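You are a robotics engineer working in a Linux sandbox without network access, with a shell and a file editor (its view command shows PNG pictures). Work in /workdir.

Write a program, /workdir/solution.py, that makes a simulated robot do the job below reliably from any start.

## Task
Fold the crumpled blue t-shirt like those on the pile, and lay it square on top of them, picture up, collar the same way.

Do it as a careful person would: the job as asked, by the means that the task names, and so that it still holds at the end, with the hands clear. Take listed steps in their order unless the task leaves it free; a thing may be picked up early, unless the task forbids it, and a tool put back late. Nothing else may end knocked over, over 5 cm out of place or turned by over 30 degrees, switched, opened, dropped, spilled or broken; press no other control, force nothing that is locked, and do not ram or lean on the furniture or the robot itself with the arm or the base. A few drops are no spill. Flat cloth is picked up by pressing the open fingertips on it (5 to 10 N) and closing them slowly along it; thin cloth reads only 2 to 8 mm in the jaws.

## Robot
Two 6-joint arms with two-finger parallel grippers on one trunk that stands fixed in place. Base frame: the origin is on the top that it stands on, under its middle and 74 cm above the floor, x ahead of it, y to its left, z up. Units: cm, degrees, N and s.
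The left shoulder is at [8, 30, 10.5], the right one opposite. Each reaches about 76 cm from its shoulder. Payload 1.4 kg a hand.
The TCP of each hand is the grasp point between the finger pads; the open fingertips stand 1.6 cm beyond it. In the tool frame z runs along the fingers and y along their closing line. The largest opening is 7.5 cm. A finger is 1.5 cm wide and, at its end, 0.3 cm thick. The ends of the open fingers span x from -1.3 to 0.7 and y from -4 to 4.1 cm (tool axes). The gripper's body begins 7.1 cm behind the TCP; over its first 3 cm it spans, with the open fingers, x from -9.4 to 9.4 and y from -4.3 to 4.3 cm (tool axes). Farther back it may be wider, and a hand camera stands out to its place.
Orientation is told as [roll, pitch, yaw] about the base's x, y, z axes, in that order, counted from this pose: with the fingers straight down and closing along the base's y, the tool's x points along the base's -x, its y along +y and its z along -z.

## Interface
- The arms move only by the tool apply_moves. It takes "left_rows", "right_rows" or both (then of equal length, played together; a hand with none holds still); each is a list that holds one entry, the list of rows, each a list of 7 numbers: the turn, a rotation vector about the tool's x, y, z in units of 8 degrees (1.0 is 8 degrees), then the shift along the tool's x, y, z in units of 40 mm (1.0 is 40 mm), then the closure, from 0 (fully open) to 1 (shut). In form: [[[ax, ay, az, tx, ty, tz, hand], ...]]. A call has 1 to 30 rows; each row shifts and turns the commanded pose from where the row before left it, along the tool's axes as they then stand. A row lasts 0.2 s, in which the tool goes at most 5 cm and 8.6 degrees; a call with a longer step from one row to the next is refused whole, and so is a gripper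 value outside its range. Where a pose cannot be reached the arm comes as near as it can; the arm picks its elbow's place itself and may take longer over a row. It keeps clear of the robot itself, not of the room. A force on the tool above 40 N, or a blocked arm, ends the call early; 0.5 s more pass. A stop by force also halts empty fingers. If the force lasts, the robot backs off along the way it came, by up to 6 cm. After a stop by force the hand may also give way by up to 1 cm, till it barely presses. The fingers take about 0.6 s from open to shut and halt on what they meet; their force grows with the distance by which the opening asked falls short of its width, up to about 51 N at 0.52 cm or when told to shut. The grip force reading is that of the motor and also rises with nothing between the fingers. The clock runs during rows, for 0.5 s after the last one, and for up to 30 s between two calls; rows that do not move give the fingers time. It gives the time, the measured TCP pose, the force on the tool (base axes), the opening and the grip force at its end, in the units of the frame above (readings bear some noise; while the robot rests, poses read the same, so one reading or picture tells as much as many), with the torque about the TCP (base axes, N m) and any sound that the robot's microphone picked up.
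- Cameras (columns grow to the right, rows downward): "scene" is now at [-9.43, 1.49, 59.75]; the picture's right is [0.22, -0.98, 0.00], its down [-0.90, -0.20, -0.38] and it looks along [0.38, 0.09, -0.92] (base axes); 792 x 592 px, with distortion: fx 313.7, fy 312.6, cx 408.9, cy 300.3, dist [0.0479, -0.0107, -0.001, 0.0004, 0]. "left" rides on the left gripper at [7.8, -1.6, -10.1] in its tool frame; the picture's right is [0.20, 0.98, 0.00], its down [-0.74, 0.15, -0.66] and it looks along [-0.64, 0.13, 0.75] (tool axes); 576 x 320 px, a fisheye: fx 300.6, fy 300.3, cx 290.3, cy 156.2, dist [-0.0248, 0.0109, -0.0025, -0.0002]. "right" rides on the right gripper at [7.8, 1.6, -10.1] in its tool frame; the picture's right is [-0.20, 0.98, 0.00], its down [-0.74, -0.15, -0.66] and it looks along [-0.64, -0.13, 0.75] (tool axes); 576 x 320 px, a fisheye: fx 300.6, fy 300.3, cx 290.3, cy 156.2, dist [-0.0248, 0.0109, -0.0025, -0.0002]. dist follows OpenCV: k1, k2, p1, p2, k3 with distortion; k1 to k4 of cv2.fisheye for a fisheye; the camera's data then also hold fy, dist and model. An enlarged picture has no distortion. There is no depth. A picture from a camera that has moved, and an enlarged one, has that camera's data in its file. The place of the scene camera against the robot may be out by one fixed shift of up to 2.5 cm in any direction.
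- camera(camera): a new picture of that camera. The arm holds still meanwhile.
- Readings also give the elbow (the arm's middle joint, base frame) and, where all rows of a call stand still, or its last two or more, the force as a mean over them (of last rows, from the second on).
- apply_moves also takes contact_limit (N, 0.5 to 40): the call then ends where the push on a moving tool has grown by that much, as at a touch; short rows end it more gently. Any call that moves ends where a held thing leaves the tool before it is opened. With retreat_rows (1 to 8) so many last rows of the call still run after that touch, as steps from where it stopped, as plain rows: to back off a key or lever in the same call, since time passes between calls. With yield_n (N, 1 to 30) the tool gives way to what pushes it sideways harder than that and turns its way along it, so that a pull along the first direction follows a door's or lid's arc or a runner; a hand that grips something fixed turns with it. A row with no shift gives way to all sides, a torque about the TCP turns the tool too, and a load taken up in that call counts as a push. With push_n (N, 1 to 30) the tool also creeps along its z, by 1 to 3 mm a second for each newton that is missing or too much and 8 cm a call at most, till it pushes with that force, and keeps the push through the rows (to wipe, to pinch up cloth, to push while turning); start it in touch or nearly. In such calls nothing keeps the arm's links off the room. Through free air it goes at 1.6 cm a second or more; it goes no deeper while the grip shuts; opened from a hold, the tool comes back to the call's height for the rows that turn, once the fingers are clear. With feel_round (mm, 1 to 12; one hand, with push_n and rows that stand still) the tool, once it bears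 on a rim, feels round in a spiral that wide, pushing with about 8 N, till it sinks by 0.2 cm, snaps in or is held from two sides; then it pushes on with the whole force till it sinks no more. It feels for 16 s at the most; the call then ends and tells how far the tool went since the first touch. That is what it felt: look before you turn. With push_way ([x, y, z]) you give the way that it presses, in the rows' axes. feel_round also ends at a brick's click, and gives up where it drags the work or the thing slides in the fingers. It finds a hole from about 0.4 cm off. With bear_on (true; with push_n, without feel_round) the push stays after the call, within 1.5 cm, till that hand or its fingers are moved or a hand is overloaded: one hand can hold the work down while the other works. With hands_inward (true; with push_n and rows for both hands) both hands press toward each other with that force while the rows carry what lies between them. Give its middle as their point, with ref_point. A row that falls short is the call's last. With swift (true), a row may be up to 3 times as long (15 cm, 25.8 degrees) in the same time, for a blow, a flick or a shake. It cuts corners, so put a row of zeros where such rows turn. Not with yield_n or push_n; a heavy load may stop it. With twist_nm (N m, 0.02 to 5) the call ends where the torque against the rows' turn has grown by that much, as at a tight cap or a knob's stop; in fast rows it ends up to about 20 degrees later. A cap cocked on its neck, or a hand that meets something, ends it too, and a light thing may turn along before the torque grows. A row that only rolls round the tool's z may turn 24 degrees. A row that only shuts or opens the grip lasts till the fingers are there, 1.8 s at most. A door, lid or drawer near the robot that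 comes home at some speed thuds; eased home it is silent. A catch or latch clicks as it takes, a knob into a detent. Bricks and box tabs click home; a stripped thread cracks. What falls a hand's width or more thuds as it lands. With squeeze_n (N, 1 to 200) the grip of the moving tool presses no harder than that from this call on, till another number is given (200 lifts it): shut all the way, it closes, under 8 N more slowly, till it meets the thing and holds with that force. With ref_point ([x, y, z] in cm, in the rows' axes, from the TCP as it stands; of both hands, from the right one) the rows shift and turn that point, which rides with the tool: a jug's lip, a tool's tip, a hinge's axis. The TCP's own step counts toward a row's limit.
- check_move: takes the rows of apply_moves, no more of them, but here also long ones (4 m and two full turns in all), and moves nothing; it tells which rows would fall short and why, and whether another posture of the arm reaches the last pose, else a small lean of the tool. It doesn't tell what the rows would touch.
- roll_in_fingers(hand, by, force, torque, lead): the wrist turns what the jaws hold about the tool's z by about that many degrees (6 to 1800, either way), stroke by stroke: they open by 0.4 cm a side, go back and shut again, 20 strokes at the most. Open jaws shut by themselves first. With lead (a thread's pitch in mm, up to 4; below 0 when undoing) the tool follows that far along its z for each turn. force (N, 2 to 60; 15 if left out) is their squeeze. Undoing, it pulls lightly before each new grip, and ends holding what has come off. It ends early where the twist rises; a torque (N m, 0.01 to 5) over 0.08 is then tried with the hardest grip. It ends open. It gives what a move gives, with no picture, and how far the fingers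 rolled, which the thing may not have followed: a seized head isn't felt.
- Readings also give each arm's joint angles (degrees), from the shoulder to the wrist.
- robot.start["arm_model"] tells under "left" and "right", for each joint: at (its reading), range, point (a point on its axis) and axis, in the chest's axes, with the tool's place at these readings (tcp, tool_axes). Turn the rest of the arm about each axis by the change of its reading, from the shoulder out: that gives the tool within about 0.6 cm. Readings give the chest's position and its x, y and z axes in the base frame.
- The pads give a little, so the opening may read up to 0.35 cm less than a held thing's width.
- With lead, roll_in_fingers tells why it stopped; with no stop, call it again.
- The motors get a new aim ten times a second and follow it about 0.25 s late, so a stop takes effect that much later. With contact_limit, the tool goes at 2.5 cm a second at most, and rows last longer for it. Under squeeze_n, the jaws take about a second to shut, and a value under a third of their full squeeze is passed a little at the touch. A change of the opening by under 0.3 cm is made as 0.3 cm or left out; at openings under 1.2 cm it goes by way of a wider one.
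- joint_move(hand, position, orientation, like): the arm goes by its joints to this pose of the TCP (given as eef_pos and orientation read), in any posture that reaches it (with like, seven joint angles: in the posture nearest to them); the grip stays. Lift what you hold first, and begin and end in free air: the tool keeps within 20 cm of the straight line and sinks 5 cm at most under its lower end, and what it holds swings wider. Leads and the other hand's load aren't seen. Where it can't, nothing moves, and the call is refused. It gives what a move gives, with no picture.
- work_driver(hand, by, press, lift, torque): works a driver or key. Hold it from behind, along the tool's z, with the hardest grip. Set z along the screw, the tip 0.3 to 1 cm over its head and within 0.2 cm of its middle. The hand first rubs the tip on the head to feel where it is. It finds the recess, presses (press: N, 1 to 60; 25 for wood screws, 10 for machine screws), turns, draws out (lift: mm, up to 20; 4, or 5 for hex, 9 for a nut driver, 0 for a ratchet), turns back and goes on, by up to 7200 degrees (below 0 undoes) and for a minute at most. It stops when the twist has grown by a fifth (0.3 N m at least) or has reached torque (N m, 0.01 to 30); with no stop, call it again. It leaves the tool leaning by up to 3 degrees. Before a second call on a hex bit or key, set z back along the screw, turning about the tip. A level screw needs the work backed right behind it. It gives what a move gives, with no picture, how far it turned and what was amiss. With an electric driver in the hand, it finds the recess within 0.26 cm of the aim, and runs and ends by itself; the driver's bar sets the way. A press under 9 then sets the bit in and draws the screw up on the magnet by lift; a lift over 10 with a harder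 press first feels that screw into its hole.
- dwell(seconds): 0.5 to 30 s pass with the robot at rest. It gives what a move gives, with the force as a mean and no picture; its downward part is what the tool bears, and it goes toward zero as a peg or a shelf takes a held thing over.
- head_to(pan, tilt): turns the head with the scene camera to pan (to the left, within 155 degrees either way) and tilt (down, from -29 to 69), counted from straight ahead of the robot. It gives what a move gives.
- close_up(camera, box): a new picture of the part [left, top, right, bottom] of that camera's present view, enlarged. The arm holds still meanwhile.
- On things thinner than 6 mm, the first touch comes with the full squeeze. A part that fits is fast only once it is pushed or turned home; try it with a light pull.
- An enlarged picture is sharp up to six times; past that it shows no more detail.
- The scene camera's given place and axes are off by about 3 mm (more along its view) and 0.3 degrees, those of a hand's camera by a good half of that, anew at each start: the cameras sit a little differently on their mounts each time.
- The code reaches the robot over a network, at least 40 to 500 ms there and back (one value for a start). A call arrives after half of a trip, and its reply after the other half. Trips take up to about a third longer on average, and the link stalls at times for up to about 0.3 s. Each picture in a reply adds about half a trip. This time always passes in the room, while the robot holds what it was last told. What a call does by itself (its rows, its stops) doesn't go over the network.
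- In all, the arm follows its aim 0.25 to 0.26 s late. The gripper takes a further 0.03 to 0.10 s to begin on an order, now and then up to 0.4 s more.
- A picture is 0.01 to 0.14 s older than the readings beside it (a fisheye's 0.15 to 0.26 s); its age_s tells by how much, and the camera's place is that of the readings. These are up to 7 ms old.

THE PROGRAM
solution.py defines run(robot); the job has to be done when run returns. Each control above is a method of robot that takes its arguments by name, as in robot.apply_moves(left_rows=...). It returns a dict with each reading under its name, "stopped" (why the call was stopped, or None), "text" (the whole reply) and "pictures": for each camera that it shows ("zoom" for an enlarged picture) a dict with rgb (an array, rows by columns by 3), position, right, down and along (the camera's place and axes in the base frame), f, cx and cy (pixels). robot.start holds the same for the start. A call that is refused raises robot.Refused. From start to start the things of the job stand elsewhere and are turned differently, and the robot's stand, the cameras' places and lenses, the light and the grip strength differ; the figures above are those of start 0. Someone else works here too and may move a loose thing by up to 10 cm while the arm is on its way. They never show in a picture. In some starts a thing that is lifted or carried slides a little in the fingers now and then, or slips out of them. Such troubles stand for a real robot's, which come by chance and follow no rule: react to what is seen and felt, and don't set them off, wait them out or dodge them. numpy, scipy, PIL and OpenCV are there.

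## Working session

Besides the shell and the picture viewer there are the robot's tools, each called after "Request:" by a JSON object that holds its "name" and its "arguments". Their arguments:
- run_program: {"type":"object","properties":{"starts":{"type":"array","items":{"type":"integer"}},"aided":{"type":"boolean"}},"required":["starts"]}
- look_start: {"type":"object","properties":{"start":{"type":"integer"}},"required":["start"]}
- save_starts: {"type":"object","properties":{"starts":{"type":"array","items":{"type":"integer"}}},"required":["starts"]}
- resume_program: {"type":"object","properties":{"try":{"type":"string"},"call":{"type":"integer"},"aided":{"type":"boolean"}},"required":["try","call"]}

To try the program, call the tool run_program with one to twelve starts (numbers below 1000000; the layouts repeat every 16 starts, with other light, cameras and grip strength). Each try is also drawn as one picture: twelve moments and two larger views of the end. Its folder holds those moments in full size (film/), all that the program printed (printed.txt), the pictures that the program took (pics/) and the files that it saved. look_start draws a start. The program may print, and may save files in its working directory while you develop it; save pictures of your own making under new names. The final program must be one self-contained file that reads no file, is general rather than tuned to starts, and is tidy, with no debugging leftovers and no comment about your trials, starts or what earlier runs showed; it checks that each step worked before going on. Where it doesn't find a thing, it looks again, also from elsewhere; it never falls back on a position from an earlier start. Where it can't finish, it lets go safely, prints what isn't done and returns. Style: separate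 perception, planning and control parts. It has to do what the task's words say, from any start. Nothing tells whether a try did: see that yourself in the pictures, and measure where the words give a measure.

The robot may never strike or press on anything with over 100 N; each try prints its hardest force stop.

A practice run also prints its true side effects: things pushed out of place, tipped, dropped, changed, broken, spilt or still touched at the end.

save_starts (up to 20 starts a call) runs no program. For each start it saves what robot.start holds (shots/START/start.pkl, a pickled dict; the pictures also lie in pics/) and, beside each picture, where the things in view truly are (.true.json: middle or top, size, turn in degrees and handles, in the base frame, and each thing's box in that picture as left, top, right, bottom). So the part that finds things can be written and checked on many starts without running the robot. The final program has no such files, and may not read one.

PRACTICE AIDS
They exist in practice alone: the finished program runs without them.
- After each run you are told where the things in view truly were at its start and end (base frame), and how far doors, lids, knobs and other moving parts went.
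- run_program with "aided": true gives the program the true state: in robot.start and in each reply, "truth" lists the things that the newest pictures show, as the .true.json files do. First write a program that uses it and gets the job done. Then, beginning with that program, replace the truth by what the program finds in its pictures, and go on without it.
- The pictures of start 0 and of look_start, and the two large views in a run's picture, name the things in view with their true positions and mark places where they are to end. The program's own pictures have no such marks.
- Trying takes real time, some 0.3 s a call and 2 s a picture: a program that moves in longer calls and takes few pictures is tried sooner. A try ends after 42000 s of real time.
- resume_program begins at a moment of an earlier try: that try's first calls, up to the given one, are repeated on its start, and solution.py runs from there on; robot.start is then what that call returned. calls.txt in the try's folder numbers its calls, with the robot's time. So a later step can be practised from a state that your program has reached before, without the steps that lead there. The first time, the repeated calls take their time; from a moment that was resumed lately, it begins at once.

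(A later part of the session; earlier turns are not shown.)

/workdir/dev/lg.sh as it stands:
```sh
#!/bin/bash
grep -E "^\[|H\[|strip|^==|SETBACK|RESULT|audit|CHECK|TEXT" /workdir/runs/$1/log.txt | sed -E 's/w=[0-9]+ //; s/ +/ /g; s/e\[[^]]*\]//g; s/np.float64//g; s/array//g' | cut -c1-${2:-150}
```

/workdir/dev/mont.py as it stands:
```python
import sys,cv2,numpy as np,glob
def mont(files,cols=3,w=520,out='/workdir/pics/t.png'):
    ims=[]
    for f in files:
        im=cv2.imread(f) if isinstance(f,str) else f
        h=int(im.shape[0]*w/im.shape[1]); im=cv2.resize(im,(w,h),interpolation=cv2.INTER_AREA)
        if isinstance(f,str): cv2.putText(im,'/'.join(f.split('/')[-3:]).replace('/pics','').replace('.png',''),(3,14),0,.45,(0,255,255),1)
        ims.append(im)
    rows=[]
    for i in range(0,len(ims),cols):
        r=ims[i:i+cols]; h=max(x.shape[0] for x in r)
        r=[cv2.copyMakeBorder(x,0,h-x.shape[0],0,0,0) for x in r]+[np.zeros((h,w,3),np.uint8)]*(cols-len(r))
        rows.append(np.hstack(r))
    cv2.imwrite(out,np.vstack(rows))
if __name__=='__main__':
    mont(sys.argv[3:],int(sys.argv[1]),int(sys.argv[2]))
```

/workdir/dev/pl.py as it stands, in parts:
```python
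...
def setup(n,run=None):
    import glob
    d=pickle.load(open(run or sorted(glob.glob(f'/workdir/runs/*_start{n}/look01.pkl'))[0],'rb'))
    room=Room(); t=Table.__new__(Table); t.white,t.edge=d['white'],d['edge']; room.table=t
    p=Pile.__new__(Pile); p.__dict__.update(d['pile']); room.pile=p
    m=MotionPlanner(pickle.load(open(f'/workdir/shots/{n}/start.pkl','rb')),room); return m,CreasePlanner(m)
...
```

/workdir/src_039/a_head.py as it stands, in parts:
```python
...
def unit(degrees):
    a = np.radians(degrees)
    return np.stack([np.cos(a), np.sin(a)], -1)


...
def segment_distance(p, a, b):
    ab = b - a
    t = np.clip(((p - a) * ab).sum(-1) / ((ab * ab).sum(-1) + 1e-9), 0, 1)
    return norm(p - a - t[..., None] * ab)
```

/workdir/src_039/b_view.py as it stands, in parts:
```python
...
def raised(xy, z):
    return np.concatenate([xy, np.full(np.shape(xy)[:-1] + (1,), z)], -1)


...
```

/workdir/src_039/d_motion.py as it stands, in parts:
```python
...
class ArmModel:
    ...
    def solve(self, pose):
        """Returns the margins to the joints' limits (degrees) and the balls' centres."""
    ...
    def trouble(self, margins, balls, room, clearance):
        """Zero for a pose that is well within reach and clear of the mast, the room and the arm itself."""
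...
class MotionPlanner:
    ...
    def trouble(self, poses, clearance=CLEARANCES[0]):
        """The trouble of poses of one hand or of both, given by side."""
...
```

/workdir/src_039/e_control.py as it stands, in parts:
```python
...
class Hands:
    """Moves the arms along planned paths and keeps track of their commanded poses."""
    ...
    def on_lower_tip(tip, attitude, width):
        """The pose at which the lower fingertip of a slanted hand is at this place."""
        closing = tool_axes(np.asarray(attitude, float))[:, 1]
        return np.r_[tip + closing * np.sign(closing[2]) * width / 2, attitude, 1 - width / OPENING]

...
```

```bash
cd /workdir; cat dev/pl.py /tmp/w.py /tmp/m3.py dev/mock.py dev/per.py; grep -h "packet" runs/039_*/log.txt | cut -c1-200 | awk 'NR<200' | uniq | head -60
```

```text
import sys,pickle,time
exec(''.join(open('/workdir/src/'+f).read() for f in ('a_head.py','b_view.py','c_shirt.py','d_motion.py','d_steps.py','e_control.py')))
np.set_printoptions(precision=1,suppress=True,linewidth=200)
def setup(n,run=None):
    import glob
    d=pickle.load(open(run or sorted(glob.glob(f'/workdir/runs/*_start{n}/look01.pkl'))[0],'rb'))
    room=Room(); t=Table.__new__(Table); t.white,t.edge=d['white'],d['edge']; room.table=t
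    p=Pile.__new__(Pile); p.__dict__.update(d['pile']); room.pile=p
    m=MotionPlanner(pickle.load(open(f'/workdir/shots/{n}/start.pkl','rb')),room); return m,CreasePlanner(m)
def show(m,poses,ways,every=4):
    p=m.plan(poses,ways,18,1.4); n=len(next(iter(p.values()))); full={k:p.get(k,np.tile(poses[k],(n,1))) for k in SIDES}; tr=m.trouble(full)
    for i in list(range(0,n-1,every))+[n-1]: print('  ',i,full['left'][i][:6],full['right'][i][:6],f'{tr[i]:.1f}')
    print('max trouble',tr.max().round(1)); return {k:full[k][-1] for k in SIDES}
exec(open('/workdir/dev/pl.py').read())
import re
exec(re.search(r'^P = dict.*$',open('/workdir/dev/devtools.py').read(),re.M).group(0))
m,c=setup(0,'/workdir/runs/035_start0/look01.pkl')
def st(g):
    poses={k:np.array(g[k],float) for k in SIDES}; t0=m.trouble(poses); p=m.settle(poses,g,1.4); return f"{t0:5.1f}>{m.trouble(p):4.1f} L{(p['left']-poses['left'])[3:6].round()} R{(p['right']-poses['right'])[3:6].round()}"
print('waist')
for up in (90,100):
  for x in (12,13.5,15,17):
    for y in (-1,3):
        s=Strip(np.array([x+8.3,y]),up,16.6,43); g=c.waist_grasps(s)
        print(up,x,y,st({k:goal(xy,0,a,7) for k,(xy,a) in g.items()}))
print('tuck1 end')
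for up in (90,95,100):
  for x in (11,12.5,14,16):
    w=c.pair([(np.array([x,1.]),1.2,up)],38,c.TUCK_ATTITUDES[True]); print(up,x,st({k:w[k][0][:6]+(1,) for k in SIDES}))
import sys,os,runpy,pickle,numpy as np,glob,time
sys.path.insert(0,'/workdir/dev'); import mock
os.makedirs('/tmp/mock',exist_ok=True); os.chdir('/tmp/mock'); os.system('rm -f *')
g=runpy.run_path('/workdir/solution.py'); n=int(sys.argv[1])
class M(mock.Mock):
    def close_up(s,camera,box):
        return dict(s.r,pictures={'zoom':s.pics.pop(0)})
    def apply_moves(s,**k):
        r=super().apply_moves(**k)
        for q in ('left','right'):
            if getattr(s,'thick',0): r[q+'_gripper_width']=max(r[q+'_gripper_width'],.7)
        return r
r=M(n,[]); r.pics=[]
def L(run,k): return [dict(p[0]) for p in pickle.load(open(f'/workdir/runs/{run}/look{k:02d}.pkl','rb'))['pics']]
looks=[a.split(':') for a in sys.argv[2:]]
r.pics=[L(looks[0][0],1)[0]]+[p for run,ks in looks for k in ks.split(',') for p in L(run,int(k))]
job=g['Job'](r); job.eye.calibrate=lambda:True; g['restore'](job); job.survey()
st=job.stack
def stack(p): r.thick=1; return st(p)
job.stack=stack
try:
    while job.stage!='done' and r.pics: t=time.time(); job.advance(); print('cpu',round(time.time()-t,1))
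finally: os.system("grep -v '   H' log.txt | sed 's/ e\\[[^]]*\\]//g; s/ F[-0-9.]*//g; s/array//g' | cut -c1-170")
import pickle,sys,os,runpy,copy,glob,json,numpy as np
sys.path.insert(0,'/workdir/dev'); from geo import load
from scipy.spatial.transform import Rotation as Rot
R0=np.diag([-1.,1,-1])
class Refused(Exception): pass
class Mock:
    Refused=Refused
    def __init__(s,n,files):
        s.start=pickle.load(open(f'/workdir/shots/{n}/start.pkl','rb')); s.start['t']=0
        s.r=dict(s.start); s.files=files; s.k=0; s.wide=load(f'/workdir/runs/025_start{n}/pics/004_scene.png')
        s.p={k:np.array(s.r[k+'_eef_pos']) for k in('left','right')}; s.R={k:Rot.from_euler('xyz',s.r[k+'_orientation'],degrees=True).as_matrix()@R0 for k in s.p}
    def apply_moves(s,**kw):
        s.r=dict(s.r); s.r['text']=''
        for k in s.p:
            if k+'_rows' in kw:
                rows=kw[k+'_rows'][0]; assert 1<=len(rows)<=30; f=3 if kw.get('swift') else 1
                for r in rows:
                    assert np.linalg.norm(r[:3])*8<8.6*f and np.linalg.norm(r[3:6])*4<5*f and 0<=r[6]<=1,(k,r)
                    s.p[k]=s.p[k]+s.R[k]@np.array(r[3:6])*4; s.R[k]=s.R[k]@Rot.from_rotvec(np.array(r[:3])*8,degrees=True).as_matrix()
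                s.r[k+'_eef_pos']=list(s.p[k]); s.r[k+'_orientation']=list(Rot.from_matrix(s.R[k]@R0).as_euler('xyz',degrees=True)); s.r[k+'_gripper_width']=round(max(.3,7.5*(1-r[6])),2)
        s.r['t']=round(s.r['t']+.2*len(rows)+.8,1); return s.r
    def joint_move(s,hand,position,orientation):
        R=Rot.from_euler('xyz',orientation,degrees=True).as_matrix()@R0
        assert np.abs(s.p[hand]-position).max()<.05 and np.abs(R-s.R[hand]).max()<.01,(s.p[hand],position,R,s.R[hand]); return s.r
    def head_to(s,**k): return s.r
    def check_move(s,**k): return dict(s.r,text="every row is in reach")
    def dwell(s,**k): return s.r
    def camera(s,camera): return dict(s.r,pictures={camera:s.wide})
    def close_up(s,camera,box):
        f=s.files[min(s.k//2,len(s.files)-1)]; s.k+=1
        return dict(s.r,pictures={'zoom':load(f)})
if __name__=='__main__':
    files=[f'/workdir/runs/025_start{sys.argv[1]}/pics/005_zoom.png']+[os.path.abspath(f) for f in sys.argv[2:]]
    os.makedirs('/tmp/mock',exist_ok=True); os.chdir('/tmp/mock'); os.system('rm -f *')
    g=runpy.run_path('/workdir/solution.py')
    try: g['run'](Mock(int(sys.argv[1]),files))
    finally: os.system("grep -v '   H' log.txt | sed 's/ e\\[[^]]*\\]//g; s/ F[-0-9.]*//g' | cut -c1-170")
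import sys,glob,os,json,time,pickle,re; sys.path.insert(0,'/workdir/dev')
from geo import load
exec(''.join(open('/workdir/src/'+f).read() for f in ('a_head.py','b_view.py','c_shirt.py') if os.path.exists('/workdir/src/'+f)))
np.set_printoptions(precision=2,suppress=True,linewidth=200)
def ld(f):
    p=load(f); return {k:(np.array(v) if isinstance(v,list) else v) for k,v in p.items()}
def img(v,gain=220): return np.ascontiguousarray(np.clip(v.colour[...,::-1]*gain,0,255).astype(np.uint8))
def edge(im,m,col): im[m&~morph(m,cv2.MORPH_ERODE,1)]=col
def px(v,p): return tuple(int(round(q)) for q in ((np.asarray(p)[:2]-v.low)*v.scale)[::-1])
def sheet(ims,cols,f=1.0,names=None):
    ims=[np.ascontiguousarray(i[::-1,::-1]) for i in ims]
    if names:
        for i,n in zip(ims,names): cv2.putText(i,str(n),(3,int(14/f)),0,.45/f,(0,255,255),max(1,int(1/f+.3)))
    while len(ims)%cols: ims.append(0*ims[0])
    cv2.imwrite('/workdir/pics/t.png',cv2.resize(np.vstack([np.hstack(ims[i:i+cols]) for i in range(0,len(ims),cols)]),None,fx=f,fy=f,interpolation=cv2.INTER_AREA))
   packet [-9.3 -6.1] [ 9.1 17.2] 2.045184127906783 91.97100997716184
== 10 packet {'left': (array([29.2, -2.8]), array([-88.,  15., -22.])), 'right': (array([18.2, -3.2]), array([ 92.,   0., -45.]))} t 197.6
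   packet [-9.3 -6.1] [ 9.1 17.2] 2.045079819549912 91.97088374002975
== 11 packet {'left': (array([29.2, -2.8]), array([-88.,  15., -22.])), 'right': (array([18.2, -3.2]), array([ 92.,   0., -45.]))} t 209.0
   packet [-9.3 -6.1] [ 9.1 17.2] 2.039954668572758 92.00407762390897
== 12 packet {'left': (array([29.2, -2.8]), array([-88.,  15., -22.])), 'right': (array([18.2, -3.2]), array([ 92.,   0., -45.]))} t 220.4
   packet [-9.3 -6.1] [ 9.1 17.2] 2.0405007103858495 92.00152799035283
== 13 packet {'left': (array([29.2, -2.8]), array([-88.,  15., -22.])), 'right': (array([18.2, -3.2]), array([ 92.,   0., -45.]))} t 231.8
   packet [-9.3 -6.1] [ 9.1 17.2] 2.07215078646162 91.96942842136222
== 14 packet {'left': (array([29.2, -2.8]), array([-88.,  15., -22.])), 'right': (array([18.2, -3.2]), array([ 92.,   0., -45.]))} t 243.2
   packet [-9.3 -6.1] [ 9.1 17.2] 2.0440669821188298 91.98273267840963
== 15 packet {'left': (array([29.2, -2.8]), array([-88.,  15., -22.])), 'right': (array([18.2, -3.2]), array([ 92.,   0., -45.]))} t 254.7
   packet [-9.3 -6.1] [ 9.1 17.2] 2.047265775268519 91.97961708861223
== 16 packet {'left': (array([29.2, -2.8]), array([-88.,  15., -22.])), 'right': (array([18.2, -3.1]), array([ 92.,   0., -45.]))} t 266.4
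   packet [-9.  -5.9] [10.8 18.2] 1.486140796008872 97.3076325692884
== 10 packet {'left': (array([28.2, -4.7]), array([-82.7,  15. , -22. ])), 'right': (array([17.2, -6.1]), array([ 97.3,   0. , -45. ]))} t 212.4
   packet [-9.  -5.9] [10.8 18.2] 1.4743074134597514 97.30291044823602
== 11 packet {'left': (array([28.2, -4.8]), array([-82.7,  15. , -22. ])), 'right': (array([17.2, -6.2]), array([ 97.3,   0. , -45. ]))} t 225.1
   packet [-9.  -5.9] [10.8 18.2] 1.4759632253986936 97.29550130122203
== 12 packet {'left': (array([28.2, -4.8]), array([-82.7,  15. , -22. ])), 'right': (array([17.2, -6.2]), array([ 97.3,   0. , -45. ]))} t 237.5
   packet [-9.  -5.9] [10.9 18.2] 1.4389601002096821 97.24365052861826
== 13 packet {'left': (array([28.2, -4.7]), array([-82.8,  15. , -22. ])), 'right': (array([17.3, -6.1]), array([ 97.2,   0. , -45. ]))} t 249.8
   packet [-9.  -5.9] [10.8 18.2] 1.475819739401592 97.29720985037942
== 14 packet {'left': (array([28.2, -4.8]), array([-82.7,  15. , -22. ])), 'right': (array([17.2, -6.2]), array([ 97.3,   0. , -45. ]))} t 262.1
   packet [-9.  -5.9] [10.8 18.2] 1.486050281304701 97.30889299915307
== 15 packet {'left': (array([28.2, -4.7]), array([-82.7,  15. , -22. ])), 'right': (array([17.2, -6.1]), array([ 97.3,   0. , -45. ]))} t 274.4
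   packet [-9.  -5.9] [10.8 18.2] 1.4875984027008986 97.31643081651875
== 16 packet {'left': (array([28.1, -4.8]), array([-82.7,  15. , -22. ])), 'right': (array([17.2, -6.2]), array([ 97.3,   0. , -45. ]))} t 286.7
   packet [-8.6 -5.4] [ 8.6 17. ] 1.4594759265102404 87.73117398323296
== 10 packet {'left': (array([28.3, -1.1]), array([-92.3,  15. , -22. ])), 'right': (array([17.3, -0.6]), array([ 87.7,   0. , -45. ]))} t 196.1
   packet [-8.6 -5.4] [ 8.6 17. ] 1.4641738133767621 87.7819987646072
== 11 packet {'left': (array([28.3, -1. ]), array([-92.2,  15. , -22. ])), 'right': (array([17.3, -0.6]), array([ 87.8,   0. , -45. ]))} t 208.0
   packet [-8.6 -5.4] [ 8.6 17. ] 1.4595655198115622 87.7340121841956
== 12 packet {'left': (array([28.3, -1.1]), array([-92.3,  15. , -22. ])), 'right': (array([17.3, -0.6]), array([ 87.7,   0. , -45. ]))} t 219.5
   packet [-8.6 -5.4] [ 8.6 17. ] 1.4408409880143456 87.6056515155654
== 13 packet {'left': (array([28.3, -1.1]), array([-92.4,  15. , -22. ])), 'right': (array([17.3, -0.6]), array([ 87.6,   0. , -45. ]))} t 231.0
   packet [-8.6 -5.4] [ 8.6 17. ] 1.4644702103264926 87.77846034211929
== 14 packet {'left': (array([28.3, -1. ]), array([-92.2,  15. , -22. ])), 'right': (array([17.3, -0.6]), array([ 87.8,   0. , -45. ]))} t 242.6
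   packet [-8.6 -5.4] [ 8.6 17. ] 1.461927309294742 87.75763129204404
== 15 packet {'left': (array([28.3, -1. ]), array([-92.2,  15. , -22. ])), 'right': (array([17.3, -0.6]), array([ 87.8,   0. , -45. ]))} t 254.0
   packet [-8.6 -5.4] [ 8.6 17. ] 1.4577182687602743 87.73186726238566
== 16 packet {'left': (array([28.3, -1.1]), array([-92.3,  15. , -22. ])), 'right': (array([17.3, -0.6]), array([ 87.7,   0. , -45. ]))} t 265.7
   packet [-8.1 -6.1] [10.6 17. ] 1.133658271933534 88.88899913559935
== 10 packet {'left': (array([28.9, -2.8]), array([-91.1,  15. , -22. ])), 'right': (array([17.9, -2.6]), array([ 88.9,   0. , -45. ]))} t 175.5
   packet [-8.1 -6.1] [10.6 17. ] 1.1411018365886907 88.85282395265433
== 11 packet {'left': (array([29. , -2.8]), array([-91.1,  15. , -22. ])), 'right': (array([18. , -2.6]), array([ 88.9,   0. , -45. ]))} t 186.2
   packet [-8.1 -6.1] [10.6 17. ] 1.1204762891974358 88.91320315234321
== 12 packet {'left': (array([28.9, -2.8]), array([-91.1,  15. , -22. ])), 'right': (array([17.9, -2.6]), array([ 88.9,   0. , -45. ]))} t 196.6
   packet [-8.1 -6.1] [10.6 17. ] 1.1394821789392733 88.85203092400289
== 13 packet {'left': (array([29. , -2.8]), array([-91.1,  15. , -22. ])), 'right': (array([18. , -2.6]), array([ 88.9,   0. , -45. ]))} t 207.1
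   packet [-8.  -6.1] [10.6 17. ] 1.169692372242432 88.83846108247559
== 14 packet {'left': (array([29. , -2.8]), array([-91.2,  15. , -22. ])), 'right': (array([18. , -2.6]), array([ 88.8,   0. , -45. ]))} t 217.6
   packet [-8.  -6.1] [10.6 17. ] 1.1843334886889831 88.8313659837501
== 15 packet {'left': (array([29. , -2.8]), array([-91.2,  15. , -22. ])), 'right': (array([18. , -2.6]), array([ 88.8,   0. , -45. ]))} t 228.0
   packet [-8.1 -6.1] [10.6 17. ] 1.1380278531763146 88.86246834267848
== 16 packet {'left': (array([28.9, -2.8]), array([-91.1,  15. , -22. ])), 'right': (array([18. , -2.6]), array([ 88.9,   0. , -45. ]))} t 238.5
   packet [-8.8 -5.7] [10.2 17. ] 1.4058076489211224 88.39311954842537
== 16 packet {'left': (array([27.8, -3. ]), array([-91.6,  15. , -22. ])), 'right': (array([16.9, -2.7]), array([ 88.4,   0. , -45. ]))} t 278.1
   packet [-8.8 -5.7] [10.2 17. ] 1.38845654932034 88.39266183251559
== 17 packet {'left': (array([27.9, -2.9]), array([-91.6,  15. , -22. ])), 'right': (array([16.9, -2.6]), array([ 88.4,   0. , -45. ]))} t 288.4
```

```bash
cd /workdir; for n in 17 18 19 20 22 24 26 30; do echo "s$n"; sed -n '/== [0-9]* strip/,/== [0-9]* packet/p' runs/039_start$n/log.txt | grep -v "audit\|TEXT" | sed -E 's/w=[0-9]+ //; s/ +/ /g; s/np.float64//g; s/array//g; s/ S\[.*\]\] N/ N/; s/open.*//' | sed -n '1p;3,9p;16p' | cut -c1-170; done;  grep -A3 "STOP" runs/039_start16/log.txt | cut -c1-420 | head -4;  grep -B3 "STOP" runs/039_start18/log.txt | cut -c1-420 | head -4
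```

```text
s17
== 9 strip {'right': (([17.7, 2.7]), ([ 0.1, 42. , 0. ])), 'left': (([30.3, 2.7]), ([ 0.1, -10. , 0. ]))} t 169.0
 H[[21.7,-18.4,0.3],[28.1,-19.2,0.3]] N[23.7,23.6,0.2] 
[pinch>press_and_close] t=176.8 | l [30.1 2.6 0.7] e[-0.2 -0.1 1.6] a[ 0 -12 0] F7.6 w0.49 | r [18. 2.6 0.9] e[0.8 0.6 1.8] a[-2 22 0] F9.5 w0.65 
 H[[20.8,-15.3,0.3],[27.8,-16.5,0.4]] N[23.5,20.9,0.2] 
[halve>move] t=179.9 | l [30.5 12.2 17.1] e[-0.2 0.1 -0.5] a[ 8 -4 -18] F-1.4 w0.49 | r [17.6 11.8 17.6] e[ 0.3 -0.2 0. ] a[ 6 46 2] F-4.0 w0.65 
 H[[19.8,6.3,0.2],[27.4,4.6,0.1]] N[23.3,19.1,0.2] 
[halve>move] t=185.0 | l [ 30.2 -14.8 3.1] e[-0.5 0.3 0.5] a[17 -1 -6] F-0.5 w0.49 | r [ 17.5 -15. 3. ] e[0.1 0.1 0.4] a[-5 47 0] F0.7 w0.65 
 H[[19.1,0.6,1.4],[29.8,1.6,1.4]] N[22.6,2.9,0.2] 
 packet [-9.3 -6.1] [ 9.1 17.2] 2.045184127906783 91.97100997716184
s18
== 9 strip {'right': (([16.5, 0.6]), ([ 1.6, 42. , 0. ])), 'left': (([29.2, 0.9]), ([ 1.6, -10. , 0. ]))} t 181.6
 H[[21.8,-20.1,0.2],[26.3,-19.7,0.2]] N[21.7,21.6,0.2] 
[pinch>press_and_close] t=190.1 | l [29.2 0.4 0.6] e[-0.2 -0.4 1.6] a[ 2 -18 0] F4.8 w0.52 | r [16.3 1.5 0.7] e[0.2 1.6 1.6] a[-1 13 0] F6.3 w0.39 
 H[[20.2,-17.9,0.2],[26.4,-16.8,0.2]] N[23.0,19.9,0.2] 
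[halve>move] t=193.7 | l [29.4 10.2 16.9] e[ 0. 0.1 -0.4] a[ 6 -5 -17] F0.8 w0.42 | r [15.8 9.6 17.4] e[ 0. -0.2 0.1] a[ 5 43 2] F-0.8 w0.39 
 H[[18.8,2.9,0.2],[24.9,4.5,0.3]] N[21.0,18.5,0.2] 
[halve>move] t=198.9 | l [ 30.2 -16.5 3.2] e[0.1 0.1 0.6] a[ 25 -10 -8] F1.0 w0.42 | r [ 16.7 -16.6 3. ] e[0.2 0.4 0.4] a[ 1 34 -1] F-0.2 w0.39 
 H[[17.6,-2.0,0.2],[25.9,-4.3,0.7]] N[20.5,2.6,0.9] 
 packet [-9. -5.9] [10.8 18.2] 1.486140796008872 97.3076325692884
s19
== 9 strip {'right': (([17.6, 3.2]), ([-4.1, 42. , 0. ])), 'left': (([29.4, 2.4]), ([ -4.1, -10. , 0. ]))} t 171.5
 H[[21.1,-14.8,0.3],[24.1,-17.2,0.2]] N[25.1,23.4,0.2] 
[pinch>press_and_close] t=179.4 | l [29. 1.9 0.5] e[-0.2 -0.6 1.4] a[ -4 -10 0] F6.1 w0.53 | r [17.6 2.5 0.7] e[ 0.5 -0.1 1.6] a[-7 30 0] F7.7 w0.62 
 H[[20.3,-13.4,0.2],[25.2,-14.7,0.3]] N[26.0,20.6,0.2] 
[halve>move] t=182.6 | l [30.3 11.4 16.8] e[-0.1 -0.1 -0.3] a[ 7 -5 -17] F2.0 w0.5 | r [18.1 12. 17.2] e[ 0.3 -0.5 0. ] a[ 7 45 5] F-3.2 w0.62 
 H[[20.0,10.7,0.7],[26.3,6.7,0.2]] N[23.4,19.6,0.2] 
[halve>move] t=187.6 | l [ 28.2 -14.9 3.2] e[-0.3 0.1 0.6] a[ 8 -4 -6] F-1.1 w0.5 | r [ 16.1 -13.8 3. ] e[0.1 0.3 0.4] a[-8 48 0] F0.9 w0.62 
 H[[18.0,1.1,1.4],[25.8,-0.7,0.5]] N[22.1,4.5,0.4] 
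 packet [-8.6 -5.4] [ 8.6 17. ] 1.4594759265102404 87.73117398323296
s20
== 9 strip {'right': (([17.9, 2.4]), ([-1.8, 42. , 0. ])), 'left': (([30.3, 2. ]), ([ -1.8, -10. , 0. ]))} t 148.4
 H[[21.6,-19.0,0.2],[29.0,-19.1,0.2]] N[24.5,23.2,0.2] 
[pinch>press_and_close] t=155.8 | l [30.1 2. 0.7] e[-0.2 0.1 1.6] a[ -2 -12 0] F5.8 w0.85 | r [18. 2.2 0.8] e[0.4 0.5 1.7] a[-4 24 0] F7.3 w0.55 
 H[[19.7,-15.9,0.2],[30.1,-16.2,0.2]] N[24.7,20.8,0.2] 
[halve>move] t=158.8 | l [30.6 11.3 17. ] e[-0.4 0.1 -0.3] a[ 5 -3 -17] F1.1 w0.55 | r [18.2 11.3 17.5] e[ 0.4 -0.4 0.1] a[ 4 45 2] F0.2 w0.53 
 H[[20.4,6.2,0.2],[29.2,5.0,0.2]] N[22.8,19.1,0.2] 
[halve>move] t=163.5 | l [ 29.5 -15. 3.1] e[-0.6 0.5 0.6] a[18 -4 -7] F0.8 w0.55 | r [ 17. -15.1 2.7] e[0. 0.1 0.2] a[-7 44 0] F0.2 w0.53 
 H[[20.3,0.7,0.5],[30.7,-2.0,1.6]] N[22.0,3.3,0.2] 
 packet [-8.1 -6.1] [10.6 17. ] 1.133658271933534 88.88899913559935
s22
== 15 strip {'right': (([17.6, 2.3]), ([-3.8, 42. , 0. ])), 'left': (([29.2, 1.5]), ([ -3.8, -10. , 0. ]))} t 251.6
 H[[20.5,-19.6,0.2],[26.1,-19.4,0.2]] N[24.5,22.9,0.2] 
[pinch>press_and_close] t=258.5 | l [28.8 1.8 0.6] e[-0.1 0.2 1.5] a[ -4 -14 0] F6.0 w0.54 | r [17.5 1.7 0.5] e[0.3 0. 1.4] a[-6 25 0] F8.0 w0.44 
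 H[[18.3,-17.0,0.2],[26.8,-16.7,0.2]] N[23.8,20.4,0.2] 
[halve>move] t=261.4 | l [29.9 11. 17.4] e[-0.2 0.1 -0.2] a[ 5 -4 -17] F1.5 w0.54 | r [18.1 11.3 17.6] e[ 0.3 -0.4 -0. ] a[ 5 47 2] F-3.6 w0.41 
 H[[17.9,7.9,0.2],[25.1,4.7,0.2]] N[22.0,17.0,0.2] 
[halve>move] t=266.2 | l [ 28. -16. 3.5] e[-0.3 0.3 0.8] a[16 -7 -7] F0.7 w0.54 | r [ 16.2 -15.6 2.8] e[ 0.2 -0.2 0.2] a[-11 44 -1] F0.3 w0.37 
 H[[17.6,0.7,0.6],[29.1,-0.3,2.2]] N[21.9,1.9,0.6] 
 packet [-8.8 -5.7] [10.2 17. ] 1.4058076489211224 88.39311954842537
s24
== 7 strip {'right': (([20.8, 6. ]), ([-1.7, 42. , 0. ])), 'left': (([32. , 5.7]), ([ -1.7, -10. , 0. ]))} t 136.6
 H[[23.3,-16.7,0.2],[30.0,-15.7,0.2]] N[26.1,26.5,0.2] 
[pinch>press_and_close] t=144.3 | l [32. 5.8 0.6] e[0.1 0.2 1.5] a[ -2 -10 0] F6.2 w0.59 | r [21.3 6. 1.1] e[0.9 0.5 2.1] a[-2 42 0] F7.7 w0.82 
 H[[22.8,-13.6,0.2],[30.1,-12.5,0.2]] N[26.7,24.0,0.2] 
[halve>move] t=147.6 | l [32.7 15.3 16.7] e[-0. 0.3 -0.8] a[ 18 -5 -16] F-0.4 w0.59 | r [20.9 15. 17.6] e[ 0.2 -0.4 0.1] a[17 46 9] F-3.4 w0.78 
 H[[23.6,7.2,0.2],[30.7,9.1,0.2]] N[26.0,22.2,0.2] 
[halve>move] t=152.8 | l [ 31.8 -11.7 3.2] e[-0.1 0.3 0.6] a[13 -6 -5] F-0.1 w0.59 | r [ 20.1 -11.5 2.9] e[0.2 0.1 0.3] a[-3 49 0] F0.4 w0.78 
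 H[[22.8,5.3,0.5],[33.0,4.1,0.8]] N[26.1,6.0,0.2] 
 packet [-9. -6.3] [ 9. 16.6] 1.1822420065759864 86.48337874771981
s26
== 9 strip {'right': (([21. , 6.7]), ([-1.2, 42. , 0. ])), 'left': (([33.2, 6.4]), ([ -1.2, -10. , 0. ]))} t 175.3
 H[[23.4,-15.3,0.2],[29.5,-15.0,0.5]] N[27.7,27.3,0.2] 
[pinch>press_and_close] t=182.8 | l [33. 6.6 0.6] e[-0.1 0.3 1.5] a[ -1 -10 0] F6.3 w0.57 | r [21.5 6.7 1.7] e[0.8 0.8 2.7] a[-1 42 0] F10.9 w0.57 
 H[[21.9,-11.8,0.2],[30.9,-12.4,0.6]] N[28.7,25.0,0.2] 
[halve>move] t=185.9 | l [33.1 16.1 16.7] e[-0.7 0.3 -0.7] a[ 20 -3 -15] F-1.7 w0.49 | r [20.8 15.9 17.7] e[ 0. -0.2 0.2] a[16 43 14] F0.7 w0.56 
 H[[21.4,9.6,0.2],[30.3,9.3,0.2]] N[29.3,23.7,0.2] 
[halve>move] t=190.7 | l [ 32.8 -10.9 3.3] e[-0.4 0.4 0.7] a[ 3 -3 -7] F-0.7 w0.49 | r [ 20.2 -10.2 2.8] e[0. 0.8 0.2] a[-2 44 1] F0.9 w0.56 
 H[[18.6,4.2,0.6],[31.5,5.2,0.5]] N[28.5,7.3,0.2] 
 packet [-10.8 -6.3] [ 9. 17.] 2.2880354148504676 87.75707414360414
s30
== 9 strip {'right': (([17.8, 2.6]), ([-0.6, 42. , 0. ])), 'left': (([29.5, 2.5]), ([ -0.6, -10. , 0. ]))} t 158.3
 H[[21.5,-19.3,0.2],[27.0,-18.8,0.2]] N[22.9,23.6,0.2] 
[pinch>press_and_close] t=166.4 | l [29.1 2.8 0.5] e[-0.4 0.4 1.4] a[ 0 -14 0] F4.6 w0.54 | r [18. 2.8 1.2] e[0.6 0.8 2.1] a[-3 23 0] F11.2 w0.48 
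 H[[19.6,-16.1,0.2],[26.5,-16.0,0.2]] N[23.8,21.9,0.2] 
[halve>move] t=169.6 | l [29.7 11.9 17.3] e[-0.3 0.1 -0.2] a[ 7 -3 -16] F-1.2 w0.54 | r [17.9 11.6 17.4] e[ 0.5 -0.3 -0.1] a[ 5 47 2] F-3.7 w0.48 
 H[[19.6,5.6,0.2],[25.7,4.5,0.2]] N[25.7,19.7,0.3] 
[halve>move] t=174.6 | l [ 29. -15.2 3.3] e[-0.8 0.1 0.7] a[17 -6 -7] F-0.1 w0.54 | r [ 17.3 -14.8 2.9] e[0.2 0.3 0.3] a[-2 46 0] F0.0 w0.48 
 H[[17.5,-0.3,0.4],[26.0,0.4,1.5]] N[23.3,3.2,0.2] 
 packet [-8.5 -6.7] [ 9.4 16.8] 1.0135896780501916 92.45013767672253
[let_go>release] t=127.7 w=2541 STOP stopped in row 3 (left hand): the arm was blocked (arm near the robot's body); the commanded pose is now the measured one | l [13.9 19.5  1.3] e[ 1.4 -0.3 -0.3] a[-118   -6    6] F0.3 w3.51 | r [ 14.2 -18.5   1.4] e[ 1.7  0.3 -0.2] a[ 72 -19 -20] F0.0 w3.54 
      H[[20.9,-19.7,0.2],[34.6,-15.2,0.0]] S[[42.0,10.6,1.0],[27.5,11.3,1.3]] N[20.1,22.3,0.2] open 0.68 top 3.4
   TEXT ['stops so far: 1', "stopped in row 3 (left hand): the arm was blocked (arm near the robot's body); the commanded pose is now the measured one"] [78.0, -23.1, 0.0, 146.5, 56.8, 98.6, -39.5] [75.2, 5.9, 0.0, 130.2, 64.2, 108.3, 10.1]
SETBACK stopped in row 3 (left hand): the arm was blocked (arm near the robot's body); the commanded pose is now the measured one
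      H[[43.8,-20.2,24.5],[43.9,-20.2,13.1]] S[[46.0,12.7,4.7],[41.6,12.5,15.9]] N[44.4,21.3,28.2] open 0.2 top 34.2
[tuck>move] t=148.4 w=2616 | l [14.  19.3  1.1] e[-0.  -0.7 -0.1] a[-118   -9    6] F0.4 w0.41 | r [ 14.4 -18.5   1.3] e[0.4 0.5 0.1] a[ 71 -20 -20] F-0.1 w0.24 
      H[[21.6,-20.5,0.2],[35.0,-18.7,-3.6]] S[[40.5,8.2,2.3],[28.1,11.1,0.9]] N[19.8,21.4,0.2] open 0.67 top 2.9
[let_go>release] t=149.7 w=2631 STOP stopped in row 3 (left hand): the arm was blocked (arm near the robot's body); the commanded pose is now the measured one | l [13.8 19.3  1.1] e[ 1.3 -0.7 -0.5] a[-118   -9    6] F0.0 w3.55 | r [ 14.1 -18.7   1.3] e[ 1.6  0.4 -0.3] a[ 71 -20 -20] F-0.3 w3.55 
```

```bash
cd /workdir; cat > /tmp/a.py <<'E'
exec(open('/workdir/dev/pl.py').read())
import re
exec(re.search(r'^P = dict.*$',open('/workdir/dev/devtools.py').read(),re.M).group(0))
m,c=setup(0,'/workdir/runs/039_start16/look01.pkl')
def gaps(side,pose):
    M=m.models[side]; mar,b=M.solve(np.array(pose,float)); hand=b[:12]; radii=M.HAND[:,3]; foot=np.r_[M.base,0]; up=np.array([0,0,1.])
    g={'mast0':(segment_distance(b,np.array(M.MAST[0][0]),np.array(M.MAST[0][1]))-6-M.RADII),'mast1':(segment_distance(b,np.array(M.MAST[1][0]),np.array(M.MAST[1][1]))-1.8-M.RADII),
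     'foot':segment_distance(hand,foot,foot+8*up)-4.2-radii,'upper':segment_distance(hand,foot+M.shoulder[1]*up,b[15])-6-radii}
    return {k:(round(v.min(),1),int(v.argmin())) for k,v in g.items()},mar.min().round(1),int(mar.argmin()),M.base
for p in ([14,20,1.2,-118,-6,6,1],[13.9,19.5,1.3,-118,-6,6,.5],[12.5,19.8,1.6,-118,-6,6,.5]): print(p,m.trouble({'left':np.array(p,float)}),gaps('left',p))
for p in ([14,-19,1.2,72,-19,-20,1],[12.5,-18.8,1.6,72,-19,-20,.5]): print(p,m.trouble({'right':np.array(p,float)}),gaps('right',p))
print('clamp')
for cx,cy,up in ((23.7,-3,92),(22.7,-5.4,97),(22.8,-.8,88),(22.3,-2.8,88),(21.5,-2,90),(27,1.3,87)):
  for lean in (0,10,20,30):
    row=[]
    for sl in (15,20,25,30,35):
        bite=np.array([cx,cy])-5.5*unit(up-90)
        att=np.array([up,lean,-sl]); ps=np.array([Hands.on_lower_tip(raised(bite-b*unit(up-90),z),att,6.5) for b,z in ((5.8,3),(5.8,-.8))])
        attl=np.array([up-180,15,-22]); pl=Hands.on_lower_tip(raised(bite+(11+5.8)*unit(up-90),-.8),attl,6.5)
        row.append(m.trouble({'right':ps,'left':np.array([pl,pl])},2.4).max())
    print(cx,cy,up,'lean',lean,np.array(row))
E
python3 /tmp/a.py; for n in 17 19 20 22 30 24; do grep -A0 "let_go>release" runs/039_start$n/log.txt | grep "r \[ 1[2-8]\.[0-9] *-1" | cut -c1-200; done
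```

```text
[14, 20, 1.2, -118, -6, 6, 1] 0.13542825591167004 ({'mast0': (np.float64(8.8), 4), 'mast1': (np.float64(11.5), 4), 'foot': (np.float64(2.6), 2), 'upper': (np.float64(1.1), 2)}, np.float64(22.1), 11, array([ 6., 30.]))
[13.9, 19.5, 1.3, -118, -6, 6, 0.5] 0.004813855442076178 ({'mast0': (np.float64(8.3), 4), 'mast1': (np.float64(11.0), 4), 'foot': (np.float64(3.1), 2), 'upper': (np.float64(1.3), 10)}, np.float64(23.1), 11, array([ 6., 30.]))
[12.5, 19.8, 1.6, -118, -6, 6, 0.5] 2.0499419324030903 ({'mast0': (np.float64(8.2), 4), 'mast1': (np.float64(10.6), 9), 'foot': (np.float64(2.8), 2), 'upper': (np.float64(-0.0), 10)}, np.float64(22.0), 11, array([ 6., 30.]))
[14, -19, 1.2, 72, -19, -20, 1] 0.07685330818312086 ({'mast0': (np.float64(5.2), 6), 'mast1': (np.float64(6.2), 6), 'foot': (np.float64(5.8), 10), 'upper': (np.float64(1.1), 10)}, np.float64(24.0), 7, array([  6., -30.]))
[12.5, -18.8, 1.6, 72, -19, -20, 0.5] 0.0 ({'mast0': (np.float64(4.5), 6), 'mast1': (np.float64(5.5), 6), 'foot': (np.float64(6.3), 10), 'upper': (np.float64(1.5), 10)}, np.float64(22.0), 7, array([  6., -30.]))
clamp
23.7 -3 92 lean 0 [ 1.1  5.9 17.  37.9 62.1]
23.7 -3 92 lean 10 [ 0.3  2.8  9.  22.8 43.3]
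23.7 -3 92 lean 20 [ 0.   0.   1.3  7.3 19.2]
23.7 -3 92 lean 30 [ 0.   0.   1.8  7.1 16.1]
22.7 -5.4 97 lean 0 [ 1.5  5.3 13.7 28.6 49.6]
22.7 -5.4 97 lean 10 [ 1.1  4.6 10.1 17.9 28.8]
22.7 -5.4 97 lean 20 [ 0.1  1.9  6.2 12.3 19.2]
22.7 -5.4 97 lean 30 [0.  0.  0.7 3.3 7. ]
22.8 -0.8 88 lean 0 [ 1.4  4.3 10.  19.3 33.4]
22.8 -0.8 88 lean 10 [ 2.9  9.8 21.9 40.4 63.9]
22.8 -0.8 88 lean 20 [ 3.4 11.3 25.8 46.6 67.5]
22.8 -0.8 88 lean 30 [ 0.6  3.4  9.7 20.7 38.4]
22.3 -2.8 88 lean 0 [ 4.6 12.6 24.4 41.2 63.3]
22.3 -2.8 88 lean 10 [ 5.5 15.5 34.3 55.3 79.4]
22.3 -2.8 88 lean 20 [ 1.5  5.6 14.2 29.5 52.3]
22.3 -2.8 88 lean 30 [ 0.   1.4  7.3 18.2 33.9]
21.5 -2 90 lean 0 [11.7 22.1 36.1 54.7 81.7]
21.5 -2 90 lean 10 [12.5 27.2 49.1 65.5 98.9]
21.5 -2 90 lean 20 [ 4.5 11.2 22.6 41.3 68.1]
21.5 -2 90 lean 30 [ 1.   5.5 14.5 27.9 47.1]
27 1.3 87 lean 0 [0.2 0.  0.  0.  0. ]
27 1.3 87 lean 10 [0.  0.  0.  0.  0.6]
27 1.3 87 lean 20 [0.  0.  0.  1.4 8.4]
27 1.3 87 lean 30 [ 0.   0.   0.1  3.2 11.6]
[let_go>release] t=54.4 w=1145 | l [13.3 22.7  2.7] e[-0.2  0.2 -0.2] a[ 10 -11 -12] F-1.7 w3.5 | r [ 13.7 -12.5   2.8] e[ 0.2 -0.   0.3] a[ 5  8 15] F0.7 w0.27 
[let_go>release] t=88.8 w=2133 | l [13.3 22.7  2.6] e[-0.2  0.2 -0.3] a[ 10 -11 -12] F-1.5 w3.48 | r [ 13.5 -12.7   2.6] e[-0.  -0.2 -0.3] a[ 5  8 15] F-1.1 w3.48 
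[let_go>release] t=143.1 w=2711 | l [15.1 21.9  1.6] e[ 0.1 -0.2 -0. ] a[-107  -10    8] F-0.8 w3.51 | r [ 13.4 -16.    1.6] e[ 0.4  0.  -0. ] a[ 74  -7 -20] F0.2 w3.46 
[let_go>release] t=56.4 w=1019 | l [13.4 22.6  2.7] e[-0.1  0.1 -0.2] a[ 10 -11 -11] F-0.2 w3.47 | r [ 13.5 -12.4   2.8] e[0.  0.1 0.3] a[ 5  8 15] F-0.2 w0.19 
[let_go>release] t=91.2 w=1853 | l [13.4 22.7  2.8] e[-0.1  0.2 -0.1] a[ 10 -11 -11] F-0.2 w3.5 | r [ 13.5 -12.6   2.7] e[ 0.  -0.1 -0.2] a[ 5  8 15] F-1.3 w3.5 
[let_go>release] t=145.0 w=2516 | l [15.1 21.5  1.6] e[ 0.1 -0.3 -0. ] a[-107   -7    8] F0.2 w3.53 | r [ 13.4 -15.6   1.6] e[0.3 0.1 0. ] a[ 75  -6 -20] F-0.5 w3.5 
[let_go>release] t=45.3 w=963 | l [13.5 22.8  2.7] e[-0.   0.3 -0.2] a[ 10 -11 -12] F-1.0 w3.45 | r [ 13.7 -12.6   2.8] e[ 0.2 -0.1  0.3] a[ 5  8 15] F1.3 w0.28 
[let_go>release] t=72.2 w=1733 | l [13.4 22.7  2.7] e[-0.1  0.2 -0.2] a[ 10 -11 -12] F-0.2 w3.45 | r [ 13.6 -12.5   2.8] e[ 0.1 -0.  -0.1] a[ 5  8 15] F-0.1 w3.45 
[let_go>release] t=124.2 w=2448 | l [15.2 22.2  1.6] e[ 0.2 -0.1  0. ] a[-107  -11    7] F-0.9 w3.54 | r [ 13.3 -16.3   1.6] e[ 0.3 -0.1  0. ] a[ 74  -8 -20] F-0.8 w3.47 
[let_go>release] t=54.3 w=1148 | l [13.5 22.7  2.7] e[ 0.   0.2 -0.2] a[ 10 -11 -12] F0.2 w3.47 | r [ 13.7 -12.5   2.8] e[0.2 0.  0.3] a[ 5  8 15] F1.5 w0.24 
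[let_go>release] t=83.9 w=1902 | l [13.6 22.7  2.7] e[ 0.1  0.2 -0.2] a[ 11 -12 -12] F0.2 w3.47 | r [ 13.4 -12.6   2.7] e[-0.1 -0.1 -0.2] a[ 5  8 15] F0.1 w3.54 
[let_go>release] t=151.9 w=2854 | l [13.6 22.7  2.8] e[ 0.1  0.2 -0.1] a[ 10 -11 -11] F-1.6 w3.5 | r [ 13.6 -12.7   2.7] e[ 0.1 -0.2  0.2] a[ 5  8 15] F0.9 w0.31 
[let_go>release] t=177.2 w=3189 | l [13.6 22.7  2.7] e[ 0.1  0.2 -0.2] a[ 10 -11 -12] F-0.7 w3.47 | r [ 13.6 -12.7   2.6] e[ 0.1 -0.2 -0.3] a[ 5  8 15] F0.5 w3.54 
[let_go>release] t=227.4 w=3712 | l [15.  21.9  1.6] e[ 0.5 -0.2 -0. ] a[-109  -13    6] F0.2 w3.47 | r [ 12.7 -17.    1.6] e[0.2 0.  0. ] a[ 73 -11 -20] F0.8 w3.5 
[let_go>release] t=53.0 w=1124 | l [13.4 22.7  2.7] e[-0.1  0.2 -0.2] a[ 10 -11 -12] F-1.4 w3.49 | r [ 13.7 -12.4   2.7] e[0.2 0.1 0.2] a[ 5  8 15] F0.3 w0.51 
[let_go>release] t=79.2 w=1768 | l [13.3 22.7  2.7] e[-0.2  0.2 -0.2] a[ 10 -11 -11] F-0.3 w3.46 | r [ 13.6 -12.5   2.7] e[ 0.1 -0.  -0.2] a[ 5  8 15] F0.2 w3.49 
[let_go>release] t=132.8 w=2525 | l [15.2 22.2  1.9] e[ 0.2 -0.2  0.3] a[-107  -12    7] F0.8 w3.46 | r [ 13.2 -16.2   1.5] e[ 0.2  0.1 -0.1] a[ 74  -8 -20] F-0.9 w3.52 
[let_go>release] t=52.8 w=1126 | l [13.4 22.8  2.7] e[-0.1  0.3 -0.2] a[ 10 -11 -11] F-0.7 w3.51 | r [ 13.6 -12.6   2.6] e[ 0.1 -0.1 -0.3] a[ 5  8 15] F0.4 w3.51 
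[let_go>release] t=109.6 w=2209 | l [17.9 25.2  1.7] e[ 0.4 -0.2  0.1] a[-100  -16    8] F0.6 w3.51 | r [ 15.7 -13.4   1.6] e[ 0.2 -0.  -0. ] a[ 77   0 -20] F-1.0 w3.51 
[let_go>release] t=251.5 w=3954 | l [13.5 22.8  2.6] e[-0.   0.3 -0.3] a[ 10 -12 -12] F0.4 w3.55 | r [ 13.4 -12.7   2.5] e[-0.1 -0.2 -0.4] a[ 5  8 15] F-0.1 w3.47 
```

```bash
cd /workdir; sed -n '/== 11 packet/,$p' runs/039_start28/log.txt | grep -v "^      H" | cut -c1-230 | sed -n '9,16p'; python3 dev/mont.py 3 640 runs/039_start26/film/10_224s.png runs/039_start26/pics/150_zoom.png runs/039_start26/pics/151_zoom.png runs/039_start26/pics/148_right.png runs/039_start26/pics/149_left.png runs/039_start26/pics/158_zoom.png
```

```text
[stack>move] t=277.8 w=3932 | l [62.6 30.5 21.7] e[-0.3 -0.4  0. ] a[-45  34  27] F1.6 w0.38 | r [55.7 23.7 22.6] e[-0.1  0.1  0.8] a[138   3 -70] F0.0 w0.38 
   TEXT ['stops so far: 1, the hardest at 55 N'] [0.3, 41.8, 0.0, 31.7, 64.8, 81.9, -50.9] [50.7, 59.6, 0.0, 27.1, 22.8, 90.1, -88.6]
[stack>move] t=282.9 w=3981 | l [55.2 39.9  6.6] e[0.6 0.2 0.9] a[-36  35 -19] F2.0 w0.36 | r [47.2 31.9  5.9] e[-0.1 -0.1  1. ] a[115  44 -50] F0.7 w0.38 
   TEXT ['stops so far: 1, the hardest at 55 N'] [-21.4, 59.4, 0.0, 29.2, 83.6, 51.5, -49.6] [55.0, 70.8, 0.0, 32.0, 15.8, 71.8, -70.8]
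== 12 laid {} t 282.9
[unclamp>move] t=288.7 w=4037 | l [57.6 43.5  7.7] e[-0.  -0.3  0.5] a[-32  41 -13] F0.1 w2.95 | r [43.4 29.9  5.8] e[ 0.1 -0.1 -1.4] a[115  44 -50] F0.6 w3.54 
   TEXT ['stops so far: 1, the hardest at 55 N'] [-24.8, 59.6, 0.0, 27.9, 76.4, 49.8, -45.5] [56.9, 57.0, 0.0, 57.5, 5.8, 72.9, -69.5]
[park>move] t=294.3 w=4045 | l [25.2 34.8 20.2] e[ 0.3  0.1 -0.3] a[14 20  0] F-0.1 w4.0 | r [ 25.6 -30.   20.3] e[ 0.1  0.  -0.2] a[ 0 20  0] F-1.2 w3.84 
```

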